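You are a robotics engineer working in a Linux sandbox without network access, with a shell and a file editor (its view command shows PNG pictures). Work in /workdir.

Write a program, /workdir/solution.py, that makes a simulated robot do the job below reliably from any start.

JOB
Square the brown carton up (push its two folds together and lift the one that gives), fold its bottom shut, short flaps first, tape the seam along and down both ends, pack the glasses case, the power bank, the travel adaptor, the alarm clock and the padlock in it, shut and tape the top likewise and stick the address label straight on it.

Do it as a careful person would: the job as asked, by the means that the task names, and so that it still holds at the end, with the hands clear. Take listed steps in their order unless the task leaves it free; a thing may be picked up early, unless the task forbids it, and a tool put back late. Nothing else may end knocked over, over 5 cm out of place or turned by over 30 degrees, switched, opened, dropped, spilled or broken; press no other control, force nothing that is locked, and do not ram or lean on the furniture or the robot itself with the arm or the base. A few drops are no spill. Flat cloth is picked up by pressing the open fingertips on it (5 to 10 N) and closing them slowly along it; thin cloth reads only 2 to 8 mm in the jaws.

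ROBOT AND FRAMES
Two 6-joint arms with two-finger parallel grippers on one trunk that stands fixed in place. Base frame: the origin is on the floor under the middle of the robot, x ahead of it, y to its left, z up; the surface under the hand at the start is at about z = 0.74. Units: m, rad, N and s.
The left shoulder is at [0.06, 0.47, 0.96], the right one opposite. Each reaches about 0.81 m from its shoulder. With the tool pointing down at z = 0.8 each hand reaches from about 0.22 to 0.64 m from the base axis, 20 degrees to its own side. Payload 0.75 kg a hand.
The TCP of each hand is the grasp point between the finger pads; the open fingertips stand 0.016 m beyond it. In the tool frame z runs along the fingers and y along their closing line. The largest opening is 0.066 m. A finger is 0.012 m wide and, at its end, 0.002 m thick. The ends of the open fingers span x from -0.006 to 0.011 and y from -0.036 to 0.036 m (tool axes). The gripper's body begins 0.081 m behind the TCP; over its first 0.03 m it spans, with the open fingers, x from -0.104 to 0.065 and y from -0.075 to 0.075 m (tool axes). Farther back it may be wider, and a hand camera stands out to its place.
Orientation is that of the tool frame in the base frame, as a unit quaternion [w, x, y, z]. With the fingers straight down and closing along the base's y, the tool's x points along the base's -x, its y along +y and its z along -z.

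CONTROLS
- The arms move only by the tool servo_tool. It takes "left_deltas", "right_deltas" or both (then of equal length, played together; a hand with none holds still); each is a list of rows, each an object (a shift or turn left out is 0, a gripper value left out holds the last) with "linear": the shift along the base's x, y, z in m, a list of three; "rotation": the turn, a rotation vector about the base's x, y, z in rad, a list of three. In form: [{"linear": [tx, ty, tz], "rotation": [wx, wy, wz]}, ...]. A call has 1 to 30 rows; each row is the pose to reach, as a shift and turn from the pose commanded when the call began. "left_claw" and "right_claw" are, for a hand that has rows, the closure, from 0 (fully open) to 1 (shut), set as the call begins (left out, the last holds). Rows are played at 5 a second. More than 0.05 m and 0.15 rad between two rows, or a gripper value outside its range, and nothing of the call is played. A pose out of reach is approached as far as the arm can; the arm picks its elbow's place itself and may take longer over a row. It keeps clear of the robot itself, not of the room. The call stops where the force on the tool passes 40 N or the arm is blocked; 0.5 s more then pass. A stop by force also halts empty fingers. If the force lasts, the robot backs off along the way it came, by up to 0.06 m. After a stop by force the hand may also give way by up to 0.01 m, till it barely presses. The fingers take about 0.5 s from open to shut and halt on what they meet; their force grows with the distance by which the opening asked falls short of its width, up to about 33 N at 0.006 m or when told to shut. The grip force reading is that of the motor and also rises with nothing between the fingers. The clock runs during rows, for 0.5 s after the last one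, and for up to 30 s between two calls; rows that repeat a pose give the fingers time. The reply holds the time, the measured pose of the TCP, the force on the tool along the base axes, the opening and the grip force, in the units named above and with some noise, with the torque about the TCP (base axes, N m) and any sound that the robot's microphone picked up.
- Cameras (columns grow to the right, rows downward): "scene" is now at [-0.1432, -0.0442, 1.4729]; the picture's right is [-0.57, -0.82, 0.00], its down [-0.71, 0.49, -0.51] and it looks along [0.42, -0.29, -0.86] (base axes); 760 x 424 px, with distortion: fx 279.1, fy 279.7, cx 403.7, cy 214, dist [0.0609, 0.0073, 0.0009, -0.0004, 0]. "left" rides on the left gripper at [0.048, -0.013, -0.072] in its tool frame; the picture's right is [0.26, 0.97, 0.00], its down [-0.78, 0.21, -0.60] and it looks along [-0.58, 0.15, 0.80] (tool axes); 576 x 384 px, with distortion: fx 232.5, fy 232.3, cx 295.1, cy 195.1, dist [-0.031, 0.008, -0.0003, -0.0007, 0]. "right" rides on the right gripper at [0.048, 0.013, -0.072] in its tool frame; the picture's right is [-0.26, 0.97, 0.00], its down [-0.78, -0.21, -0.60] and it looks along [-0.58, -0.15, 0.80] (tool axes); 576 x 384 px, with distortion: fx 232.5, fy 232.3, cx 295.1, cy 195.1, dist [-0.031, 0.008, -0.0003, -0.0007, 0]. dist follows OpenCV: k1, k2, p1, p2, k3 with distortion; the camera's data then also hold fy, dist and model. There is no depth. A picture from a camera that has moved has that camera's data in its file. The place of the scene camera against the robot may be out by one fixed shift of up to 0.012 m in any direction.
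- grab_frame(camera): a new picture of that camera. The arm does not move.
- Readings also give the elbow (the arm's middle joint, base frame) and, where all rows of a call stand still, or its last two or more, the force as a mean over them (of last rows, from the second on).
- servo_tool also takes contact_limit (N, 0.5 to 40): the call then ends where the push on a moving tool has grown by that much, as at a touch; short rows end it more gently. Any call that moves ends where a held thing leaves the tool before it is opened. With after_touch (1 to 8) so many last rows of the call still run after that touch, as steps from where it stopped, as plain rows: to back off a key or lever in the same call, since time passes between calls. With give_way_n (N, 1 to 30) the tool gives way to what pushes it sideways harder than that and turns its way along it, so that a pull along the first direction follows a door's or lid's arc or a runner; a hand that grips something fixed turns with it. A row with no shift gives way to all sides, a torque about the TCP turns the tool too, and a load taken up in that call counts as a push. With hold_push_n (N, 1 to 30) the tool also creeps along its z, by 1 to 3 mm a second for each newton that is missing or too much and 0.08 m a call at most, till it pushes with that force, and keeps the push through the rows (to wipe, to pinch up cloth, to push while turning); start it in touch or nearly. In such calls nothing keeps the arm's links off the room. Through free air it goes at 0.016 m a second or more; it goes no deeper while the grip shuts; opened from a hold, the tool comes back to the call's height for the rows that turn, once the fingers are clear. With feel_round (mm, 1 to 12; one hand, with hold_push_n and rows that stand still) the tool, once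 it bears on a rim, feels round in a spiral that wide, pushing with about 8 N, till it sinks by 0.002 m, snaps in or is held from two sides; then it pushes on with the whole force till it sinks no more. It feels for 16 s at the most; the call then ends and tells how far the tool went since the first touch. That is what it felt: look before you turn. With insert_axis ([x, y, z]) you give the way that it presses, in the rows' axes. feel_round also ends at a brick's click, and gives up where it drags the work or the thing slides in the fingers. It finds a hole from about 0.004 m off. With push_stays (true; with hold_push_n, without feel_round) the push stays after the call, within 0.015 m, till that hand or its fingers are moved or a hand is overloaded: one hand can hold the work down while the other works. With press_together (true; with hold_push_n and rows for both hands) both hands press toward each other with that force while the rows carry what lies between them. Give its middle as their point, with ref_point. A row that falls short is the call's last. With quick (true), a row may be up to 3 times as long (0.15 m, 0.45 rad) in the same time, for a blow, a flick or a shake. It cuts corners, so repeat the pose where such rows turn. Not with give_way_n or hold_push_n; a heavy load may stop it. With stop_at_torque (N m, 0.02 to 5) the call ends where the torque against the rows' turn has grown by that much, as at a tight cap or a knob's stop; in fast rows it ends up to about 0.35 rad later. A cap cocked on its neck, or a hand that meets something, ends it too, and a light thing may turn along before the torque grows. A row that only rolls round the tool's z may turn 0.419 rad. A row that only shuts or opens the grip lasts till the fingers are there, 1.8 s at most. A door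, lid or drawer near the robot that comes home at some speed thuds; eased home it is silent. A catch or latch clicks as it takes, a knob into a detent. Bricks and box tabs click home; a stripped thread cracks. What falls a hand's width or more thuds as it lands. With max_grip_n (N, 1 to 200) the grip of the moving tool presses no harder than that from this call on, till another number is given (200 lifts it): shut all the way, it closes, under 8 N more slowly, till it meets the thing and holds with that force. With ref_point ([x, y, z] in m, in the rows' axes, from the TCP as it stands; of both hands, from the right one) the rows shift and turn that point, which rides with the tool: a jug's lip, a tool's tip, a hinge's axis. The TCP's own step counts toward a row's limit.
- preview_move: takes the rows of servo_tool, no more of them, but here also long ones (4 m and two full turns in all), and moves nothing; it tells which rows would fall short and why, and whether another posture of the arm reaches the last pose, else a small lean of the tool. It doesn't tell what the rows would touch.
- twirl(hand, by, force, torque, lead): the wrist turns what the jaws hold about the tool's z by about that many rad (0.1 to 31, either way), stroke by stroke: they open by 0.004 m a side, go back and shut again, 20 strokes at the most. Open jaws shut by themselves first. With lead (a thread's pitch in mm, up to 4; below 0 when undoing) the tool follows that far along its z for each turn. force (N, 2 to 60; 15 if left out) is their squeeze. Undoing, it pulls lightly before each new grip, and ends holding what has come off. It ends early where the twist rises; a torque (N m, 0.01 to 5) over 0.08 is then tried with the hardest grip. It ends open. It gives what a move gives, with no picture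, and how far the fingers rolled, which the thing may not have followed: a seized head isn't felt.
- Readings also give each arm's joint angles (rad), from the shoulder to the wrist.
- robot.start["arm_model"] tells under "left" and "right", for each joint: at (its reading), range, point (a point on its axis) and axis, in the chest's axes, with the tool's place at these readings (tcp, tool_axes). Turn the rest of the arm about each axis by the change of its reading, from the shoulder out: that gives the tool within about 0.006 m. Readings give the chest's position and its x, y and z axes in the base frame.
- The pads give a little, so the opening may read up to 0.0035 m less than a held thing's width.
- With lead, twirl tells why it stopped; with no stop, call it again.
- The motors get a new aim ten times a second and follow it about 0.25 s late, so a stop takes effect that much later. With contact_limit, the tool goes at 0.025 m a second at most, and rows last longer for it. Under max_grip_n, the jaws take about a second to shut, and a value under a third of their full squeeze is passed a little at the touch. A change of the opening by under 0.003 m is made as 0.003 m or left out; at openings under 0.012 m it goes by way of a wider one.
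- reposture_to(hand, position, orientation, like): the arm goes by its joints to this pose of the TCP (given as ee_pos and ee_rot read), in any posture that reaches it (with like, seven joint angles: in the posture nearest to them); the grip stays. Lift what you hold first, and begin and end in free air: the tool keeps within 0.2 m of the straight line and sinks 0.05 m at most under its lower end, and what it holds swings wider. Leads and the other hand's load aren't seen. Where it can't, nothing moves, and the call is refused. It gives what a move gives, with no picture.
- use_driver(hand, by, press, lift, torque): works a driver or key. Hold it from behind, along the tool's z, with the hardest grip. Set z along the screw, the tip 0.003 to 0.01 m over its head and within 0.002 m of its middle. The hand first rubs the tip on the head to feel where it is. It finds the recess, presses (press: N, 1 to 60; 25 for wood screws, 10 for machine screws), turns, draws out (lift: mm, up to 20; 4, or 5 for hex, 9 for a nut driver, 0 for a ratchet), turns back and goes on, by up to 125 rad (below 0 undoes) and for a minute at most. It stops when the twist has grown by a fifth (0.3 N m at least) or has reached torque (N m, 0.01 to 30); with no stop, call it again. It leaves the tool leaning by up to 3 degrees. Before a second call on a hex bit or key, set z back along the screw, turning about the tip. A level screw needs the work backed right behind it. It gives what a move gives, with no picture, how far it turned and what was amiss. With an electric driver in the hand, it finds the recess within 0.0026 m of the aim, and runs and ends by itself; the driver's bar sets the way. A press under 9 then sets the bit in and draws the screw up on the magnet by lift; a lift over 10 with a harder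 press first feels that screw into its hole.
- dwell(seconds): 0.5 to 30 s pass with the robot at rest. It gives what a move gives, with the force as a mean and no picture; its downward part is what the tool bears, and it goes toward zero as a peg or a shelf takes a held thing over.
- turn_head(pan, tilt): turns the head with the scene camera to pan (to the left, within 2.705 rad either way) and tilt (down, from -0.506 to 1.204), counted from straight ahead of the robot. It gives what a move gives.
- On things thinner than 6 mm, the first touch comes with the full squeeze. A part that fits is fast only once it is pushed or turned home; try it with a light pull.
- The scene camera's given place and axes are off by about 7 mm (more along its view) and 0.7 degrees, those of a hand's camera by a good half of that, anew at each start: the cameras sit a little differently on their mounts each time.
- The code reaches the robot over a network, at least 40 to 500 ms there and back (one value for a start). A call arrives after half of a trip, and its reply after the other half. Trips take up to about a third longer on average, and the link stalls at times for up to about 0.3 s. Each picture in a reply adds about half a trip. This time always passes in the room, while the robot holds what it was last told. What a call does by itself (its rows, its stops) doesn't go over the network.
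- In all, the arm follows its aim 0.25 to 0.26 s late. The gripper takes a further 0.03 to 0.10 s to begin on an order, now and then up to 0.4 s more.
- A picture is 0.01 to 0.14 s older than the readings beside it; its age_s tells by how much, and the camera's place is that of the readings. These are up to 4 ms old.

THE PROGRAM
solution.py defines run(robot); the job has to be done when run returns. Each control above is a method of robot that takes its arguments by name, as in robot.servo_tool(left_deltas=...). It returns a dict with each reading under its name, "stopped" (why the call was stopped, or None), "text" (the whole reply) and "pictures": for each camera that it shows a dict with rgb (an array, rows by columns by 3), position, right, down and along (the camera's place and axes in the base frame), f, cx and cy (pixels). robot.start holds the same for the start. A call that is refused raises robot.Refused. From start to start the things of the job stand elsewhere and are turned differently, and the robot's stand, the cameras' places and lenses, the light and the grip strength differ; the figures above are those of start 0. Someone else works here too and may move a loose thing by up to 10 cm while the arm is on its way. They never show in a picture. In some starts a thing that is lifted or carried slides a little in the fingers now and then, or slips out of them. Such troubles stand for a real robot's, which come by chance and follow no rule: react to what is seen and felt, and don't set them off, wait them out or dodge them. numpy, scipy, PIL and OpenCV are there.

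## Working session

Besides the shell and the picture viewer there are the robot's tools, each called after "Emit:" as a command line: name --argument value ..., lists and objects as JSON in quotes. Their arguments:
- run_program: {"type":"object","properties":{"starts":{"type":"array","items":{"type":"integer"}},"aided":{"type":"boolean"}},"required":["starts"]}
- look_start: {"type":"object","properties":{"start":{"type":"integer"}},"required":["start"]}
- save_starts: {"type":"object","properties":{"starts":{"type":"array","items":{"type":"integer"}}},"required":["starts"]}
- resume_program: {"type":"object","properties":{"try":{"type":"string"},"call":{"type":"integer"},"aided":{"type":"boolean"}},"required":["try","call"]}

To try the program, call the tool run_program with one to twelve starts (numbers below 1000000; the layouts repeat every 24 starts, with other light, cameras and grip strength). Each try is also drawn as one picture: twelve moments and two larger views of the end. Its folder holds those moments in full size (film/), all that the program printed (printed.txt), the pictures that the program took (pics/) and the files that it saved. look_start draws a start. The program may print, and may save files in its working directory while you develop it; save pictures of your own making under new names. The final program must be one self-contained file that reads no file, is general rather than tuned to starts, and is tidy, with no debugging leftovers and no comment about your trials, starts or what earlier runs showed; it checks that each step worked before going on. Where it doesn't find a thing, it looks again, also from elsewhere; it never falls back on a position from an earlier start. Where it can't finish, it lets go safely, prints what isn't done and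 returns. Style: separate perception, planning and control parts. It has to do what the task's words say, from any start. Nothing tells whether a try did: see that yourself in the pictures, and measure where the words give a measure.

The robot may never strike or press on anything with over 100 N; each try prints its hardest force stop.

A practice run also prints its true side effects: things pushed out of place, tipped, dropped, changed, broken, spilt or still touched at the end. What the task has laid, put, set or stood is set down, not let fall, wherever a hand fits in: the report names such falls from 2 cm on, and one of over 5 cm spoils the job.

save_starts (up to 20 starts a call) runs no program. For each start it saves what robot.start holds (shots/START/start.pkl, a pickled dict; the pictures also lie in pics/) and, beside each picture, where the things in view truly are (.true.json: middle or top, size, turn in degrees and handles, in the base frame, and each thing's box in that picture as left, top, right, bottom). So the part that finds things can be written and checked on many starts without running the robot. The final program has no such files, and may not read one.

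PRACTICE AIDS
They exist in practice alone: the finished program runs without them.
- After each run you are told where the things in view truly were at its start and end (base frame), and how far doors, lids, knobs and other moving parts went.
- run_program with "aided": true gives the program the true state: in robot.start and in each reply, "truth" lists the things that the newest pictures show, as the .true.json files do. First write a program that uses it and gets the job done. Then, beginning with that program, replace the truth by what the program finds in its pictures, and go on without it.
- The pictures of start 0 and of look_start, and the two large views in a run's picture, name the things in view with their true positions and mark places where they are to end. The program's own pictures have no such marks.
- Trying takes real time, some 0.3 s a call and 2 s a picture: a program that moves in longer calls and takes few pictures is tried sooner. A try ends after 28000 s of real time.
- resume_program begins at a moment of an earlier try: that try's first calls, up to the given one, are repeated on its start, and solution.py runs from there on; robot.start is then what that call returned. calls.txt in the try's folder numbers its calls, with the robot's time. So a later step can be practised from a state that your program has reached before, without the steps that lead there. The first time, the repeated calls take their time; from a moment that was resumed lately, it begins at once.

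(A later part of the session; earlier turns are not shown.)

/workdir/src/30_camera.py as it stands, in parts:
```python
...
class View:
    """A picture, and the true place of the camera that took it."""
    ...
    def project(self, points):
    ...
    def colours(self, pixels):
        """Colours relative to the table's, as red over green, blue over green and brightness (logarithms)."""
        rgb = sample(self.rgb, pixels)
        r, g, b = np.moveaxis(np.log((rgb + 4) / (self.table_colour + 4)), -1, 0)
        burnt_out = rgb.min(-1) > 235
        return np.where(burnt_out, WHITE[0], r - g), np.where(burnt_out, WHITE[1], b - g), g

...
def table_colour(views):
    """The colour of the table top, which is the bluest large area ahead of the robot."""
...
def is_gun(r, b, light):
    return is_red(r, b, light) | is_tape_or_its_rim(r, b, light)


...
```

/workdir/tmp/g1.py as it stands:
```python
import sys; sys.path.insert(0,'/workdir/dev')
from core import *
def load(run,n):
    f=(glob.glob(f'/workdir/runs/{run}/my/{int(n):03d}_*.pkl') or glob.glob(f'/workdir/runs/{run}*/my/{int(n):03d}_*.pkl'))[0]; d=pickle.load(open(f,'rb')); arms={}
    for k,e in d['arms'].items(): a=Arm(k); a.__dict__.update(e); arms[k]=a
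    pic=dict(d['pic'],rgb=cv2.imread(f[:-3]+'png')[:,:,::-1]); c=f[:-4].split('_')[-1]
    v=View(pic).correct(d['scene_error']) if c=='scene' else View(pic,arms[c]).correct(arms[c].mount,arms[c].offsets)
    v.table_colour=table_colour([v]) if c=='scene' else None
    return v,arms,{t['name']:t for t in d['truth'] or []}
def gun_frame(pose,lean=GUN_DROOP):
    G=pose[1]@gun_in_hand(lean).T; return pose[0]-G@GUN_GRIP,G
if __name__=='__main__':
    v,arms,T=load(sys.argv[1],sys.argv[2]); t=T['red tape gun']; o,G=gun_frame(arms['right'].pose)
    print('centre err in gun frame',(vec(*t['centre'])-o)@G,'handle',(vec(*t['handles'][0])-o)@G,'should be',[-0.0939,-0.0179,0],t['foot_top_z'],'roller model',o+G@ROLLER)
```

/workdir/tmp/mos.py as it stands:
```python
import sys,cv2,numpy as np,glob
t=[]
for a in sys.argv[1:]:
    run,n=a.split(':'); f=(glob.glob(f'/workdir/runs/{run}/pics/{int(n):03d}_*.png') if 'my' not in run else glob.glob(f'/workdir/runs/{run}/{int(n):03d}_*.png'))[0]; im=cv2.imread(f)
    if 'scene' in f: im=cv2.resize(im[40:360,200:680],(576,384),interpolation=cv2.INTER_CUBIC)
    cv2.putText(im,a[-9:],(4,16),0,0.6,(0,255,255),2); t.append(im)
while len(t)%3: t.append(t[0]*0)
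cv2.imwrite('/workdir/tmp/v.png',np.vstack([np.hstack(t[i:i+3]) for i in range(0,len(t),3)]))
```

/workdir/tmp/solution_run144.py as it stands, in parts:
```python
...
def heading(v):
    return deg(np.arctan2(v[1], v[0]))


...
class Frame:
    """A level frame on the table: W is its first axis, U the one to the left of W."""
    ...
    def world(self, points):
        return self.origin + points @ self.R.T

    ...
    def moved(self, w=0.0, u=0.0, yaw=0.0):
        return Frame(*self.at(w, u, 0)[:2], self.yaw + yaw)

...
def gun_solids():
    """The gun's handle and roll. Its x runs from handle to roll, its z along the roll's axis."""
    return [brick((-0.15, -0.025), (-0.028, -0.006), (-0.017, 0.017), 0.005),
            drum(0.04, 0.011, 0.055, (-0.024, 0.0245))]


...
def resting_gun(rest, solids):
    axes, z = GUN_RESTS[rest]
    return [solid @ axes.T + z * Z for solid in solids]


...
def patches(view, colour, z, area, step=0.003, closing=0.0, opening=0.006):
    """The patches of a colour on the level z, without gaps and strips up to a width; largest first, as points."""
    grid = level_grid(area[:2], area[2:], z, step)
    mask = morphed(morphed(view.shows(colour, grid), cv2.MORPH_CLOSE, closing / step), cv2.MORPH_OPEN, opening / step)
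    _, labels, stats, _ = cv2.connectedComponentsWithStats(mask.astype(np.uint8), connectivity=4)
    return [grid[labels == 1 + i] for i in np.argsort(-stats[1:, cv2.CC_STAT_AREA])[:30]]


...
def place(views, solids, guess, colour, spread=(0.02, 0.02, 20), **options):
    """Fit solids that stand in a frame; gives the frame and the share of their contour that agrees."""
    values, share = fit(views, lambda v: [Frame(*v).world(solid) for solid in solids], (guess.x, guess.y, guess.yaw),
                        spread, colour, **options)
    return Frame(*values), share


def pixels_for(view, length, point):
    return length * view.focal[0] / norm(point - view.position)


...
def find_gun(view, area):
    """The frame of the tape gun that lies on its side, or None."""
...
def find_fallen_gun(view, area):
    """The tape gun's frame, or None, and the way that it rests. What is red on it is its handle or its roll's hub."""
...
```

```bash
cd /workdir && for r in 145_start4012 145_start4013 141_start4027; do echo == $r; sed -n '/STEP 9/,/STEP 10/p' runs/$r/log.txt | grep -v "0.61[56]" | tail -36 | cut -c1-130 | awk 'NR<=33' | grep "FIT\| l p" ; done; sed -n 1,11p src/42_motions.py; grep -n "def turning_over" -B2 -A14 src/42_motions.py; grep -n "def standing_up" -A10 src/42_motions.py; grep -n "HALF_SHUT_HULL\|TUBE_HULL" src/*.py; sed -n 1,60p src/25_things.py
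```

```text
== 145_start4012
[349 t=844] l p=[0.393 0.622 1.073] e=[217   6 -16] re=[ 14  -9 -27] f=[9 2 2] op=0.0658
[350 t=846] l p=[0.176 0.614 1.088] e=[ 0 -1 -1] re=[0 0 0] f=[4 4 5] op=0.0658
FIT 352 (0.4227, -0.2547, 13.5) [90.2 87.1 90.  87.9 90.1] | T [0.322, -0.278, 0.886] yaw 14.0 tilt 90 frontB=90.1 rightB=89.9 rig
[353 t=855] l p=[ 0.376 -0.084  0.901] e=[-5 -4  2] re=[0 0 0] f=[-5  9  4] op=0.0658
[355 t=860] l p=[ 0.39  -0.113  0.9  ] e=[1 1 1] re=[0 0 0] f=[-7 14  4] op=0.0658
[356 t=862] l p=[ 0.391 -0.113  0.902] e=[2 1 2] re=[0 0 0] f=[-8 20  3] op=0.0658
[357 t=863] l p=[ 0.391 -0.113  0.902] e=[2 1 2] re=[0 0 0] f=[-7 19  4] op=0.0658
[358 t=864] l p=[ 0.395 -0.113  0.929] e=[6 4 1] re=[0 0 1] f=[ 6 -2 -8] op=0.0658
[359 t=866] l p=[ 0.392 -0.12   0.942] e=[2 2 7] re=[-1  0  0] f=[-8 16  5] op=0.0659
[360 t=867] l p=[ 0.397 -0.122  0.935] e=[6 4 5] re=[-1  0  1] f=[-8 21  5] op=0.0659
[361 t=869] l p=[ 0.395 -0.128  0.912] e=[5 3 7] re=[-1  0  0] f=[-6 17  4] op=0.0659
[362 t=870] l p=[ 0.389 -0.136  0.897] e=[ 0 -1  5] re=[-1  0  0] f=[-8 18  5] op=0.0659
[363 t=872] l p=[ 0.388 -0.142  0.875] e=[-1 -1  3] re=[-1  0  0] f=[-8 18  2] op=0.0659
[364 t=874] l p=[ 0.394 -0.144  0.848] e=[8 4 8] re=[-1  0  0] f=[-7 22  8] op=0.0658
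[365 t=875] l p=[ 0.389 -0.147  0.826] e=[ 4  0 11] re=[-1 -1  0] f=[-4 17  7] op=0.0658
[366 t=876] l p=[ 0.389 -0.148  0.803] e=[3 0 8] re=[-1  0  0] f=[-7 21  8] op=0.0658
[367 t=878] l p=[ 0.388 -0.148  0.8  ] e=[2 0 5] re=[-1  0  0] f=[-4  8  6] op=0.0658
[368 t=880] l p=[ 0.376 -0.114  0.794] e=[-2  0 -2] re=[0 0 0] f=[  6 -12 -11] op=0.0658
== 145_start4013
[377 t=855] l p=[0.401 0.619 1.077] e=[225   4 -12] re=[ 14  -9 -28] f=[8 1 2] op=0.0659
[378 t=857] l p=[0.178 0.618 1.091] e=[2 2 2] re=[0 0 0] f=[3 2 3] op=0.0659
FIT 380 (0.4243, -0.2680, 13.7) [90.2 87.5 90.  88.9 90.1] | T [0.328, -0.294, 0.886] yaw 14.0 tilt 90 frontB=90.1 rightB=89.9 rig
[381 t=866] l p=[ 0.377 -0.096  0.903] e=[-5 -3  4] re=[ 0  0 -1] f=[-5  8  4] op=0.0659
[383 t=870] l p=[ 0.392 -0.126  0.902] e=[2 2 3] re=[0 0 0] f=[-7 13  4] op=0.0659
[384 t=872] l p=[ 0.394 -0.127  0.905] e=[4 1 6] re=[ 0 -1  0] f=[-3 16  4] op=0.0659
[385 t=873] l p=[ 0.394 -0.127  0.905] e=[4 1 6] re=[ 0 -1  0] f=[-4 14  4] op=0.0659
[386 t=874] l p=[ 0.395 -0.126  0.931] e=[5 3 3] re=[ 0 -1  0] f=[ 7 -4 -8] op=0.0659
[387 t=876] l p=[ 0.394 -0.13   0.942] e=[2 2 6] re=[0 0 0] f=[-9 18  5] op=0.0659
[388 t=877] l p=[ 0.395 -0.131  0.937] e=[4 3 6] re=[-1  0  0] f=[-10  22   4] op=0.0659
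[389 t=879] l p=[ 0.395 -0.134  0.913] e=[4 2 7] re=[-1  0  0] f=[-9 21  4] op=0.0659
[390 t=880] l p=[ 0.389 -0.141  0.898] e=[-1 -2  7] re=[-1  0  0] f=[-10  21   6] op=0.0659
[391 t=882] l p=[ 0.388 -0.146  0.878] e=[-1 -3  6] re=[-1  0  0] f=[-5 13 -4] op=0.0659
[392 t=884] l p=[ 0.394 -0.145  0.847] e=[8 3 7] re=[-1  0  0] f=[-6 20  6] op=0.0659
[393 t=885] l p=[ 0.391 -0.148  0.825] e=[ 5  0 10] re=[-1 -1  0] f=[-4 16  8] op=0.0659
[394 t=886] l p=[ 0.39  -0.147  0.803] e=[5 0 8] re=[-1 -1  0] f=[-6 21  8] op=0.0659
[395 t=888] l p=[ 0.39  -0.148  0.801] e=[4 0 6] re=[-1 -1  0] f=[1 3 4] op=0.0659
[396 t=889] l p=[ 0.377 -0.114  0.794] e=[ 0  0 -1] re=[0 0 0] f=[  8 -13 -10] op=0.0659
== 141_start4027
[361 t=966] l p=[0.394 0.623 1.075] e=[219   8 -14] re=[ 14  -9 -27] f=[8 3 3] op=0.066
FIT 364 (0.4229, -0.2544, 13.5) [90.3 86.8 90.  87.4 90. ] | T [0.331, -0.278, 0.886] yaw 14.0 tilt 90 frontB=90.1 rightB=89.9 rig
[365 t=978] l p=[ 0.379 -0.08   0.905] e=[-2 -1  5] re=[-1  0 -1] f=[-6  9  4] op=0.066
[367 t=984] l p=[ 0.39  -0.111  0.903] e=[1 2 3] re=[0 0 0] f=[-7 13  4] op=0.066
[368 t=986] l p=[ 0.393 -0.112  0.904] e=[4 2 5] re=[ 0 -1  0] f=[-6 16  3] op=0.066
[369 t=987] l p=[ 0.393 -0.112  0.904] e=[4 2 5] re=[ 0 -1  0] f=[-4 16  2] op=0.066
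[370 t=989] l p=[ 0.396 -0.113  0.933] e=[8 4 5] re=[-1 -1  0] f=[ 5 -1 -5] op=0.066
[371 t=991] l p=[ 0.394 -0.118  0.942] e=[4 3 7] re=[-1  0  0] f=[-8 17  4] op=0.066
[372 t=993] l p=[ 0.396 -0.122  0.938] e=[5 3 7] re=[-1  0  0] f=[-8 20  5] op=0.066
[373 t=994] l p=[ 0.393 -0.129  0.913] e=[3 2 7] re=[-1  0  0] f=[-7 20  7] op=0.066
[374 t=996] l p=[ 0.388 -0.136  0.897] e=[-2 -1  6] re=[-1  0  0] f=[-11  19   5] op=0.066
[375 t=998] l p=[ 0.388 -0.143  0.879] e=[-1 -2  7] re=[-1  0  0] f=[-9 19  3] op=0.066
[376 t=1000] l p=[ 0.394 -0.145  0.85 ] e=[ 8  2 10] re=[-1 -1  0] f=[-8 23  9] op=0.066
[377 t=1002] l p=[ 0.391 -0.148  0.826] e=[ 5  0 11] re=[-1 -1  0] f=[-4 15  6] op=0.066
[378 t=1004] l p=[ 0.389 -0.148  0.804] e=[ 4 -1  9] re=[-1 -1  0] f=[-6 20  8] op=0.066
[379 t=1005] l p=[ 0.388 -0.148  0.799] e=[3 0 4] re=[0 0 0] f=[-3  7  5] op=0.066
[380 t=1007] l p=[ 0.375 -0.114  0.794] e=[-3  0 -1] re=[0 0 0] f=[  8 -12  -9] op=0.066
# ======================================================================== planning: the hands' poses
#
# These poses are given in the carton's frame: x (W) points away from the robot, y (U) to the left along the seam.
# `end` is +1 for the left short side and -1 for the right; `side` is +1 for the far long side and -1 for the near.

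END_OF = {'left': 1, 'right': -1}

# the tube's shear, the push that brings its folds together, and the push down on the fold that rises
SQUARING = ((2, 18, 0), (8, 18, 0), (14, 15, 1), (25, 10, 1.5), (45, 6, 2), (60, 6, 4), (75, 6, 7), (90, 4, 4),
            (105, 5, 6), (116, 3, 7))
# the carton's turn about U and the height of its middle, to stand it up and to turn it over
72-
73-
74:def turning_over(angle, z, end, gap=0.0):
75-    """An open hand on a short wall; it comes from above before the turn and after it."""
76-    pitch = np.interp(angle, (0, 45, 120, 180), (-22, 0, 0, 25))
77-    return tip_at(vec(0, end * (HALF_U + BOARD / 2 + gap), z), turn(Y, 180 - angle) @ tool(-90 * end, pitch))
78-
79-
80-def beside_standing(top, end, gap=0.0, lean=0, w=0.0):
81-    """An open hand on a short wall of the standing carton. The left one lies level, or comes from above with a lean."""
82-    lean = lean if end > 0 else -15
83-    depth, R = (0.025, turn(Y, lean) @ tool(-90 * end, 46, 180)) if lean else (0.02, tool(-90, 0))
84-    return tip_at(vec(w, end * (HALF_U + BOARD / 2 + gap), top - depth), R)
85-
86-
87-def flap_axes(outward, angle):
88-    """The directions along a flap that is folded in by an angle, and out of its outer face."""
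68:def standing_up(angle, z, end, gap=0.0):
69-    """An open hand on a short wall of the tube, which has been turned up by an angle."""
70-    T = turn(Y, angle)
71-    return tip_at(z * Z + T @ vec(0, end * (HALF_U + gap), 0.025), T @ tool(-90 * end, 0, 90 * (end > 0)))
72-
73-
74-def turning_over(angle, z, end, gap=0.0):
75-    """An open hand on a short wall; it comes from above before the turn and after it."""
76-    pitch = np.interp(angle, (0, 45, 120, 180), (-22, 0, 0, 25))
77-    return tip_at(vec(0, end * (HALF_U + BOARD / 2 + gap), z), turn(Y, 180 - angle) @ tool(-90 * end, pitch))
78-
src/44_sites.py:53:TUBE_HULL = np.r_[tuple(slab((-0.148, 0.148), (-0.129, 0.129), z) for z in (-0.102, 0, 0.102))]
src/44_sites.py:54:HALF_SHUT_HULL = np.r_[tuple(slab((-0.102, 0.102), (-0.129, 0.129), z) for z in (-0.157, -0.06, 0.04))]
src/62_erecting.py:147:                                 standing_up, lambda angle: TUBE_HULL @ turn(Y, -angle), 10,
src/68_packing.py:31:                               lambda angle: HALF_SHUT_HULL @ turn(Y, angle), 11):
# ======================================================================== the things

BOARD = 0.0035
INNER_U, INNER_W = 0.25, 0.195                 # the carton's inside, along the seam and across it
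HALF_U, HALF_W = (INNER_U + BOARD) / 2, (INNER_W + BOARD) / 2
HALF_HEIGHT, FLAP = 0.0485, 0.099
HIGH_TOP = 0.9363                              # the shut face while the carton stands on its open flaps
LOW_TOP = 0.8398                               # and while it stands on its shut bottom
FLOOR = TABLE_Z + 2 * BOARD
# places (u, depth under the top) that the tape has to cover, from the right end wall over the seam to the left one
SEAM = np.array([(-0.1285, 0.031), (-0.1285, 0.012)] + [(u, 0) for u in np.linspace(-0.116, 0.116, 12)]
                + [(0.1285, 0.012), (0.1285, 0.031)])

Item = namedtuple('Item', 'length width height rounding')
ITEMS = {'glasses case': Item(0.14, 0.052, 0.034, 0.008), 'power bank': Item(0.092, 0.048, 0.022, 0.005),
         'travel adaptor': Item(0.048, 0.048, 0.038, 0.004), 'alarm clock': Item(0.056, 0.054, 0.025, 0.004),
         'padlock': Item(0.037, 0.038, 0.018, 0.002)}
SHACKLE = 0.027                                # how far it stands out of the padlock's body, along W

GUN_Z = 0.769                                  # the gun's middle plane while it lies on its side
GUN_MASS, GUN_CENTRE = 0.37, vec(0.03, 0, 0)
HANDLE_Y = -0.017
# how the gun can rest on the table: its axes in a frame whose W runs from handle to roll, and its origin's height
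GUN_RESTS = {'side': (np.eye(3), GUN_Z), 'wrong side': (turn(X, 180), GUN_Z),
             'edge': (turn(Y, -6) @ turn(X, 90), 0.786), 'back': (turn(Y, -21) @ turn(X, -90), 0.788)}
ROLLER, ROLLER_RADIUS = vec(0.143, -0.048, 0), 0.012
LABEL_Z, LABEL_LENGTH, LABEL_WIDTH = 0.815, 0.13, 0.092


def tube(shear, upper=(0, 0, 0, 0), lower=(0, 0, 0, 0)):
    """The carton's walls and flaps, with the tube's axis along z and the long walls along y.

    shear is the angle of the short walls (90 is square). The flaps' angles (0 is open, 90 shut, None left out)
    come in the order near, left, far, right.
    """
    across = INNER_W * vec(sin(shear), -cos(shear), 0)
    ring = np.array([-INNER_U * Y, INNER_U * Y, INNER_U * Y + 2 * across, 2 * across - INNER_U * Y]) / 2 - across / 2
    panels = []
    for wall in range(4):
        a, b = ring[wall], ring[(wall + 1) % 4]
        along, half = unit(b - a), norm(b - a) / 2
        out = np.cross(Z, along)
        middle, hinge = (a + b + BOARD * out) / 2, HALF_HEIGHT - BOARD * (wall % 2)
        panels.append(middle + brick((-half, half), (-BOARD / 2, BOARD / 2), (-hinge, hinge)) @ [along, out, Z])
        for end, angle in ((Z, upper[wall]), (-Z, lower[wall])):
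            if angle is not None:
                axes = [along, cos(angle) * out + sin(angle) * end, cos(angle) * end - sin(angle) * out]
                flap = brick((0.003 - half, half - 0.003), (-BOARD / 2, BOARD / 2), (0, FLAP))
                panels.append(middle + hinge * end + flap @ axes)
    return panels


def lying_carton(frame, shear):
    """The panels of the tube that lies on a long wall, whose middle is the frame's origin."""
    centre = vec(0, -INNER_W / 2 * cos(shear), TABLE_Z + BOARD + INNER_W / 2 * sin(shear))
    return [frame.world(centre + panel @ [Z, Y, -X]) for panel in tube(shear)]


def standing_carton(frame, top, upper=(0, 0, 0, 0), shear=90):
    """The panels of the carton that stands round the frame's origin, with its upper creases below this top."""
```

```bash
cd /workdir && dev/build dev 'state=(145,348,"start4017"),first=9,last=9,extra={9:("scene",)}'; ls runs/145_start4017/st | sort -n | awk -F. '$1>340 && $1<352' | tr '\n' ' '; dev/build dev 'state=(145,347,"start4017"),first=9,last=9,extra={9:("scene",)}'
```

```text
341.pk 342.pk 343.pk 344.pk 346.pk 347.pk 349.pk 350.pk 351.pk 
```

Emit:
resume_program --try "145_start4017" --call 347 --aided true

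```text
start 4017: the program ran to its end; ended at 851 s after 39 calls; force stops 0; side effects: none; picture: runs/146_start4017/film.png
truly, at the start (base frame, m): glasses case middle [0.418, 0.102, 0.757], turned 3.0 degrees; brown carton inside top [0.482, -0.252, 0.841], turned -99.0 degrees; power bank middle [0.432, 0.015, 0.751], turned 7.0 degrees; travel adaptor middle [0.361, -0.066, 0.759], turned -38.0 degrees; alarm clock middle [0.464, 0.228, 0.752], turned -124.0 degrees; padlock middle [0.541, 0.021, 0.749], turned 174.0 degrees; address label middle [0.652, 0.112, 0.815], turned -121.0 degrees; brown carton left bottom flap middle [0.435, -0.216, 0.749], turned to 0.0 degrees (shut 90.0, open 0.0); brown carton front bottom flap middle [0.427, -0.243, 0.742], turned to 0.0 degrees (shut 90.0, open 0.0); folded teal t-shirt middle [0.519, 0.755, 0.771], turned -89.0 degrees; folded teal t-shirt middle [0.511, 0.746, 0.75], turned -91.0 degrees; brown carton left wall middle [0.528, -0.231, 0.749], turned to 2.0 degrees (shut 90.0, open 0.0); brown carton back bottom flap middle [0.397, -0.436, 0.752], turned to 0.0 degrees (shut 90.0, open 0.0); brown carton right bottom flap middle [0.397, -0.464, 0.745], turned to -0.0 degrees (shut 90.0, open 0.0); brown carton left top flap middle [0.62, -0.245, 0.749], turned to 0.0 degrees (shut 90.0, open 0.0); brown carton back wall middle [0.494, -0.451, 0.752], turned to 178.0 degrees (shut 90.0, open 0.0)
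truly, at the end (base frame, m): brown carton middle [0.801, -0.17, 0.79], turned -82.0 degrees; glasses case middle [0.463, 0.12, 0.757], turned 0.0 degrees; power bank middle [0.422, -0.773, 0.751], turned 0.0 degrees; travel adaptor middle [0.5, -0.82, 0.759], turned -30.0 degrees; alarm clock middle [0.464, 0.228, 0.752], turned -124.0 degrees; padlock middle [0.541, 0.021, 0.749], turned 174.0 degrees; address label middle [0.652, 0.112, 0.815], turned -121.0 degrees
truly, parts that move: brown carton left bottom flap turns from 90 (shut) to 0 (open) degrees: 0 at the start, 0 to 106 on the way, 89.9 at the end; brown carton front bottom flap turns from 90 (shut) to 0 (open) degrees: 0 at the start, -0.5 to 90.3 on the way, 90.1 at the end; brown carton left wall turns from 90 (shut) to 0 (open) degrees: 2 at the start, 2 to 135 on the way, 90 at the end; brown carton back bottom flap turns from 90 (shut) to 0 (open) degrees: 0 at the start, 0 to 90.3 on the way, 90.1 at the end; brown carton right bottom flap turns from 90 (shut) to 0 (open) degrees: -0 at the start, -0 to 121.5 on the way, 89.9 at the end; brown carton left top flap turns from 90 (shut) to 0 (open) degrees: 0 at the start, 0 to 0.7 on the way, 0.7 at the end; brown carton back wall turns from 90 (shut) to 0 (open) degrees: 178 at the start, 45 to 178 on the way, 90 at the end; brown carton front top flap turns from 90 (shut) to 0 (open) degrees: 0 at the start, -4 to 10.5 on the way, -0.3 at the end
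```

```bash
cd /workdir; cut -c1-150 runs/146_start4017/log.txt | head -60; ls runs/146_start4017/my | grep png | tr '\n' ' '; python3 tmp/mos.py $(ls runs/146_start4017/my | grep png | sed -n '3,14p' | sed 's/_.*//; s/^/146_start4017\/my:/')
```

```text
STEP 9 turn the carton over 347 t=0 cpu=0
[348 t=804] l p=[0.176 0.615 1.088] e=[ 0  0 -1] re=[0 0 0] f=[3 3 3] op=0.066
[349 t=804] r p=[ 0.174 -0.616  1.09 ] e=[-1  0  1] re=[0 0 0] f=[ 2 -3  4] op=0.0658
FIT 350 (0.4229, -0.2520, 13.4) [90.5 87.3 90.  86.4 89.9] | T [0.331, -0.276, 0.886] yaw 14.0 tilt 90 frontB=90.1 rightB=89.9
[352 t=806] l p=[0.176 0.615 1.088] e=[ 0  0 -1] re=[0 0 0] f=[2 3 2] op=0.066
[353 t=806] r p=[ 0.174 -0.616  1.09 ] e=[-1  0  1] re=[0 0 0] f=[ 2 -3  4] op=0.0658
FIT 354 (0.4229, -0.2520, 13.4) [90.5 87.1 90.  86.4 89.9] | T [0.331, -0.276, 0.886] yaw 14.0 tilt 90 frontB=90.1 rightB=89.9
[355 t=812] l p=[ 0.376 -0.079  0.9  ] e=[-5 -2  1] re=[ 0  0 -1] f=[-6  9  4] op=0.066
[356 t=816] r p=[ 0.461 -0.427  0.901] e=[-3  0  1] re=[0 0 0] f=[-9  3  3] op=0.0658
[357 t=817] l p=[ 0.392 -0.107  0.899] e=[2 4 0] re=[0 0 0] f=[-8 16  4] op=0.066
[357 t=817] r p=[ 0.457 -0.4    0.9  ] e=[ 0 -7  1] re=[ 0 -1  0] f=[12 -9 -6] op=0.0658
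  T [0.33, -0.275, 0.886] yaw 13.0 tilt 90 leftB=89.9 frontB=90.1 left=90 backB=90.2 rightB=89.9 back=90 backT=0.9
[359 t=819] l p=[ 0.394 -0.109  0.901] e=[4 3 1] re=[ 0 -1  0] f=[-7 22  4] op=0.066
[359 t=819] r p=[ 0.456 -0.4    0.9  ] e=[ 0 -8  1] re=[ 0 -1  0] f=[  8 -15  -5] op=0.0658
[360 t=820] l p=[ 0.394 -0.109  0.901] e=[4 3 2] re=[ 0 -1  0] f=[-7 22  4] op=0.066
[360 t=820] r p=[ 0.456 -0.4    0.9  ] e=[ 0 -8  1] re=[ 0 -1  0] f=[  8 -15  -5] op=0.0658
  T [0.33, -0.276, 0.886] yaw 13.0 tilt 90 leftB=89.9 frontB=90.1 left=90 backB=90.2 rightB=89.9 back=90 backT=0.9
[362 t=821] l p=[ 0.398 -0.109  0.927] e=[ 9  6 -1] re=[ 0 -1  1] f=[ 8 -1 -8] op=0.0658
[362 t=821] r p=[ 0.455 -0.402  0.928] e=[-1 -5  1] re=[0 0 0] f=[  8 -14  -1] op=0.0658
  T [0.333, -0.277, 0.886] yaw 13.0 tilt 82 leftB=89.9 frontB=90.1 left=90 backB=90.2 rightB=89.9 back=90 frontT=-0.9 backT=0.9
[364 t=823] l p=[ 0.394 -0.116  0.939] e=[4 3 3] re=[-1  1  0] f=[-9 19  4] op=0.0658
[364 t=823] r p=[ 0.457 -0.405  0.938] e=[-2 -5  2] re=[0 1 0] f=[-9 -8  5] op=0.0658
  T [0.338, -0.282, 0.884] yaw 15.0 tilt 77 leftB=89.9 frontB=90.1 left=90 backB=90.2 rightB=89.9 back=90 frontT=1 backT=0.9
[366 t=825] l p=[ 0.399 -0.118  0.935] e=[8 5 5] re=[-1  0  1] f=[-10  24   5] op=0.0658
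[366 t=825] r p=[ 0.46  -0.407  0.937] e=[ 1 -3  6] re=[0 0 0] f=[-6 -7  8] op=0.0649
  T [0.348, -0.282, 0.885] yaw 13.0 tilt 88 leftB=89.9 frontB=90.1 left=90 backB=90.2 rightB=89.9 back=90 frontT=10.5 backT=0.9
[368 t=826] l p=[ 0.403 -0.125  0.931] e=[13  4 26] re=[-3  0  1] f=[-10  26  13] op=0.0638
[368 t=826] r p=[ 0.46  -0.415  0.914] e=[ 1 -5  8] re=[ 1  0 -1] f=[ -3 -10  11] op=0.0645
  T [0.367, -0.285, 0.886] yaw 13.0 tilt 90 leftB=89.9 frontB=90.1 left=90 backB=90.1 rightB=89.9 back=90 frontT=-1
[370 t=828] l p=[ 0.4   -0.133  0.915] e=[10  2 24] re=[-2 -1  1] f=[-10  21  10] op=0.0649
[370 t=828] r p=[ 0.46  -0.421  0.897] e=[ 1 -6  6] re=[ 1 -1 -1] f=[-10  -6   8] op=0.0649
  T [0.377, -0.289, 0.886] yaw 13.0 tilt 90 leftB=89.9 frontB=90.1 left=90 backB=90.1 rightB=89.9 back=90 frontT=-4 backT=4.7
[372 t=830] l p=[ 0.402 -0.139  0.9  ] e=[13  2 28] re=[-4  0  1] f=[-5 18  9] op=0.066
[372 t=830] r p=[ 0.461 -0.428  0.883] e=[ 3 -9 11] re=[ 1  0 -1] f=[ 12 -17   2] op=0.066
  T [0.374, -0.296, 0.886] yaw 12.0 tilt 90 leftB=89.9 frontB=90.1 left=90 backB=90.1 rightB=89.9 back=90 frontT=-0.6 backT=1.1
[374 t=832] l p=[ 0.39  -0.147  0.85 ] e=[ 4  1 10] re=[-1 -1  0] f=[-6 20  5] op=0.066
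[374 t=832] r p=[ 0.454 -0.432  0.845] e=[  0 -10   5] re=[ 0  0 -1] f=[ 12 -17  -3] op=0.0658
  T [0.374, -0.301, 0.886] yaw 13.0 tilt 90 leftB=89.9 frontB=90.1 left=90 backB=90.1 rightB=89.9 back=90
[376 t=833] l p=[ 0.374 -0.159  0.829] e=[-11 -11  14] re=[-1  0 -1] f=[-6 10  7] op=0.066
[376 t=833] r p=[ 0.448 -0.406  0.817] e=[-6 16  2] re=[1 1 3] f=[-8  2  4] op=0.0658
  T [0.628, -0.228, 0.973] yaw 15.0 tilt 163 leftB=89.9 frontB=90.1 left=90 backB=90.1 rightB=89.9 leftT=0.7 back=90 backT=1.5
[378 t=834] l p=[ 0.372 -0.161  0.811] e=[-13 -13  15] re=[-2 -1 -2] f=[-6 10  7] op=0.066
[378 t=834] r p=[ 0.448 -0.402  0.797] e=[-6 20  2] re=[1 1 3] f=[-9  2  4] op=0.0658
  T [0.801, -0.17, 0.79] yaw 8.0 tilt 90 leftB=89.9 frontB=90.1 left=90 backB=90.1 leftT=0.7 back=90 right=90
[380 t=836] l p=[ 0.385 -0.153  0.804] e=[ 0 -5  8] re=[-1 -1 -1] f=[0 0 3] op=0.066
[380 t=836] r p=[ 0.453 -0.421  0.794] e=[-1  1 -1] re=[0 0 0] f=[-3  2  2] op=0.0658
[381 t=838] l p=[ 0.377 -0.115  0.794] e=[ 0 -1 -1] re=[0 0 0] f=[  8 -14 -11] op=0.066
[381 t=838] r p=[ 0.462 -0.455  0.796] e=[-1  2  1] re=[0 0 0] f=[-9  5  4] op=0.0658
  T [0.801, -0.17, 0.79] yaw 8.0 tilt 90 leftB=89.9 left=90 backB=90.1 back=90 right=90
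[383 t=844] l p=[0.175 0.618 1.09 ] e=[0 2 1] re=[0 0 0] f=[3 3 4] op=0.066
[384 t=850] r p=[ 0.176 -0.615  1.09 ] e=[0 0 1] re=[0 0 0] f=[ 2 -2  5] op=0.0658
FIT 385 (0.7013, -0.1823, 8.8) [89.9 87.6 90.  88.1 89.9] | T [0.801, -0.17, 0.79] yaw 8.0 tilt 90 
DONE 386 t=850 cpu=2
350_scene.png 351_scene.png 354_scene.png 358_scene.png 361_scene.png 363_scene.png 365_scene.png 367_scene.png 369_scene.png 371_scene.png 373_scene.png 375_scene.png 377_scene.png 379_scene.png 382_scene.png 385_scene.png 386_scene.png 
```

View /workdir/tmp/v.png

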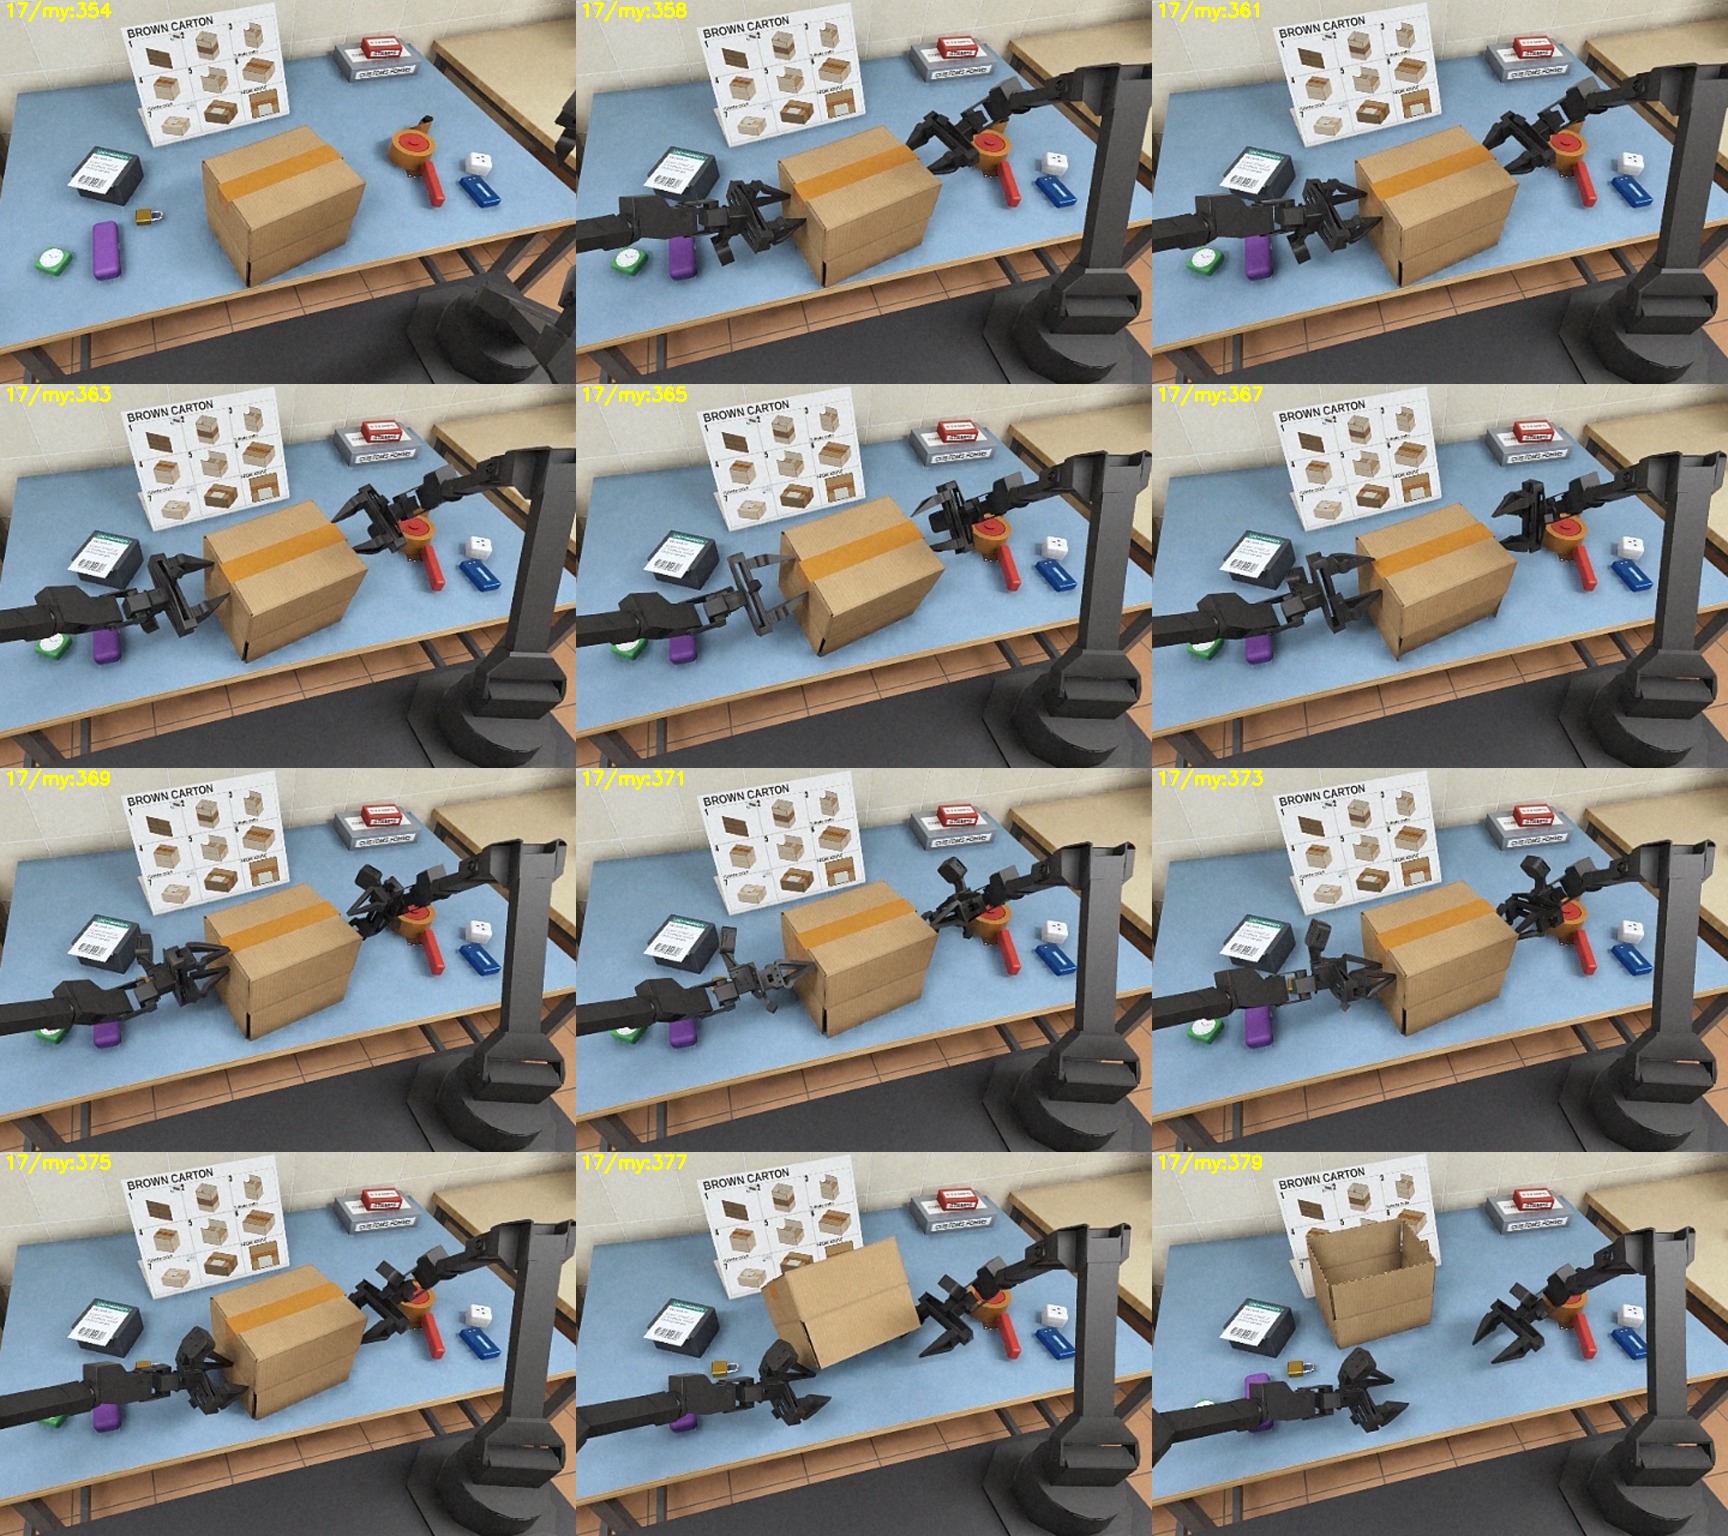

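```bash
cd /workdir && cat > tmp/r8.py <<'E'
import sys; sys.path.insert(0,'/workdir/tmp')
from g1 import *
import json
def pic(run,n):
    f=glob.glob(f'/workdir/runs/{run}/pics/{int(n):03d}_*.png')[0]
    return View(dict(json.load(open(f[:-3]+'json')),rgb=cv2.imread(f)[:,:,::-1]))
def tint(run,cam):
    return table_colour([pic(run,os.path.basename(f)[:3]) for f in sorted(glob.glob(f'/workdir/runs/{run}/pics/0[0-6]*_{cam}.png'))[1:9]])
if __name__=='__main__':
    run='144_start4008'; ts,tr=tint(run,'scene'),tint(run,'right'); print(ts,tr); area=vec(0.25,0.78,-1,0.3); tiles=[]
    for a,b in ((398,401),(744,747),(892,895)):
        s,h=pic(run,a),pic(run,b); s.table_colour,h.table_colour=ts,tr
        f=find_gun(s,area); near=vec(f.x-0.3,f.x+0.3,f.y-0.3,f.y+0.3); g=find_gun(h,near); print(f,g,find_fallen_gun(s,area))
        for pts in patches(h,is_red_or_orange,GUN_Z+0.01,near,closing=0.03)[:2]:
            c=pts.mean(0); ax=np.linalg.svd(pts-c,full_matrices=False)[2][0]
            for way in(ax,-ax):
                guess=Frame(*c[:2],heading(way)-10).moved(w=-0.005); reach=max(pixels_for(h,0.015,c),8)
                print('  ',len(pts),guess,place([h],resting_gun('side',gun_solids()),guess,is_gun,reaches=(reach,reach/2,3,2)))
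        print('  from scene',place([h],resting_gun('side',gun_solids()),f,is_gun,reaches=(30,15,8,3,2)))
        px=np.moveaxis(np.mgrid[:384,:576],0,-1)[...,::-1]; m=is_gun(*h.colours(px)); im=h.rgb[:,:,::-1].astype(np.uint8).copy(); im2=im.copy(); im2[m]=(0,255,0)
        if g:
            for so in resting_gun('side',gun_solids()): cv2.polylines(im,[cv2.convexHull(h.project(g.world(so)).astype(np.int32))],1,(0,255,255))
        tiles.append(np.vstack([im,im2]))
    cv2.imwrite('/workdir/tmp/v.png',np.hstack(tiles))
E
python3 tmp/r8.py; grep -n "def is_gun" -A4 src/30_camera.py; grep -n "def is_red" -A4 src/30_camera.py;  sed -n '/^def plan_flat_slide/,$p' src/44_sites.py
```

```text
[116.875  138.0508 147.0312] [121.2236 138.     163.7422]
(0.5163, -0.7365, 17.8) (0.5059, -0.7475, 19.1) ((0.5162, -0.7324, 17.0), 'side')
   960 (0.4913, -0.7510, 23.0) ((0.5059, -0.7475, 19.1), np.float64(0.5368421052631579))
   960 (0.5005, -0.7471, -157.0) ((0.5005, -0.7471, -157.0), np.float64(0.0))
  from scene ((0.5114, -0.7460, 18.8), np.float64(0.5159574468085106))
(0.5245, -0.7363, 16.5) (0.5125, -0.7467, 18.4) ((0.5230, -0.7303, 17.0), 'side')
   970 (0.4990, -0.7502, 22.0) ((0.5125, -0.7467, 18.4), np.float64(0.5130890052356021))
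   970 (0.5083, -0.7464, -158.0) ((0.5083, -0.7464, -158.0), np.float64(0.0))
  from scene ((0.5186, -0.7451, 18.1), np.float64(0.49473684210526314))
(0.5249, -0.7365, 16.4) (0.5126, -0.7469, 18.4) ((0.5230, -0.7304, 17.0), 'side')
   968 (0.4992, -0.7501, 22.0) ((0.5126, -0.7469, 18.4), np.float64(0.4973544973544973))
   968 (0.5085, -0.7463, -158.0) ((0.5085, -0.7463, -158.0), np.float64(0.0))
  from scene ((0.5195, -0.7451, 18.1), np.float64(0.5026455026455027))
155:def is_gun(r, b, light):
156-    return is_red(r, b, light) | is_tape_or_its_rim(r, b, light)
157-
158-
159-def is_tape_or_its_rim(r, b, light):
135:def is_red_or_orange(r, b, light):
136-    return (r > 0.5) & (r > 0.25 - 0.35 * b) & (b < 0.1)
137-
138-
139:def is_red(r, b, light):
140-    return (r > 0.65) & (b < 0.1) & (b > -0.55)
141-
142-
143-def is_tape(r, b, light):
def plan_flat_slide(start, goal, table, blocks):
    """The legs of the flat carton's way, each as its frames and the hands' poses on it.

    One hand cannot turn the carton. It presses in the middle, and only brings it to where both hands reach it.
    """
    askew = Frame(goal.x, goal.y, start.yaw)
    both = {side: on_flat_carton(side, u, frames_between(askew, goal, 3)[1]) for side, u in zip(SIDES, (0.095, -0.17))}
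    stage = Stage([(side, [shifted(pose, 0.04 * Z), pose]) for side, pose in both.items()],
                  FLAT_PRINT, ((-0.05, -0.097),))
    shifts = np.array(list(product(np.arange(-0.05, 0.09, 0.01), np.arange(-0.06, 0.07, 0.01), [0])))
    merit = np.minimum(stage.rate(askew.numbers + shifts, table, blocks, -9), 1.2) - 5 * norm(shifts, axis=1)
    middle = Frame(*(askew.numbers + shifts[np.argmax(merit)]))
    direct, first, second = (plan_slide(a, b, FLAT_PRINT, table, blocks)
                             for a, b in ((start, goal), (start, middle), (middle, goal)))
    left_ways = ([frame.pose(shifted(both['left'], rise * Z)) for frame in direct] for rise in (0, 0.04))
    if start.gap(middle)[0] < 0.02 or all(best_postures('left', *stacked(way))[0] > 0.05 for way in left_ways):
        return [(direct, both)]
    return [(first, {'right': on_flat_carton('right', -0.03, first[3])}), (second, both)]
```

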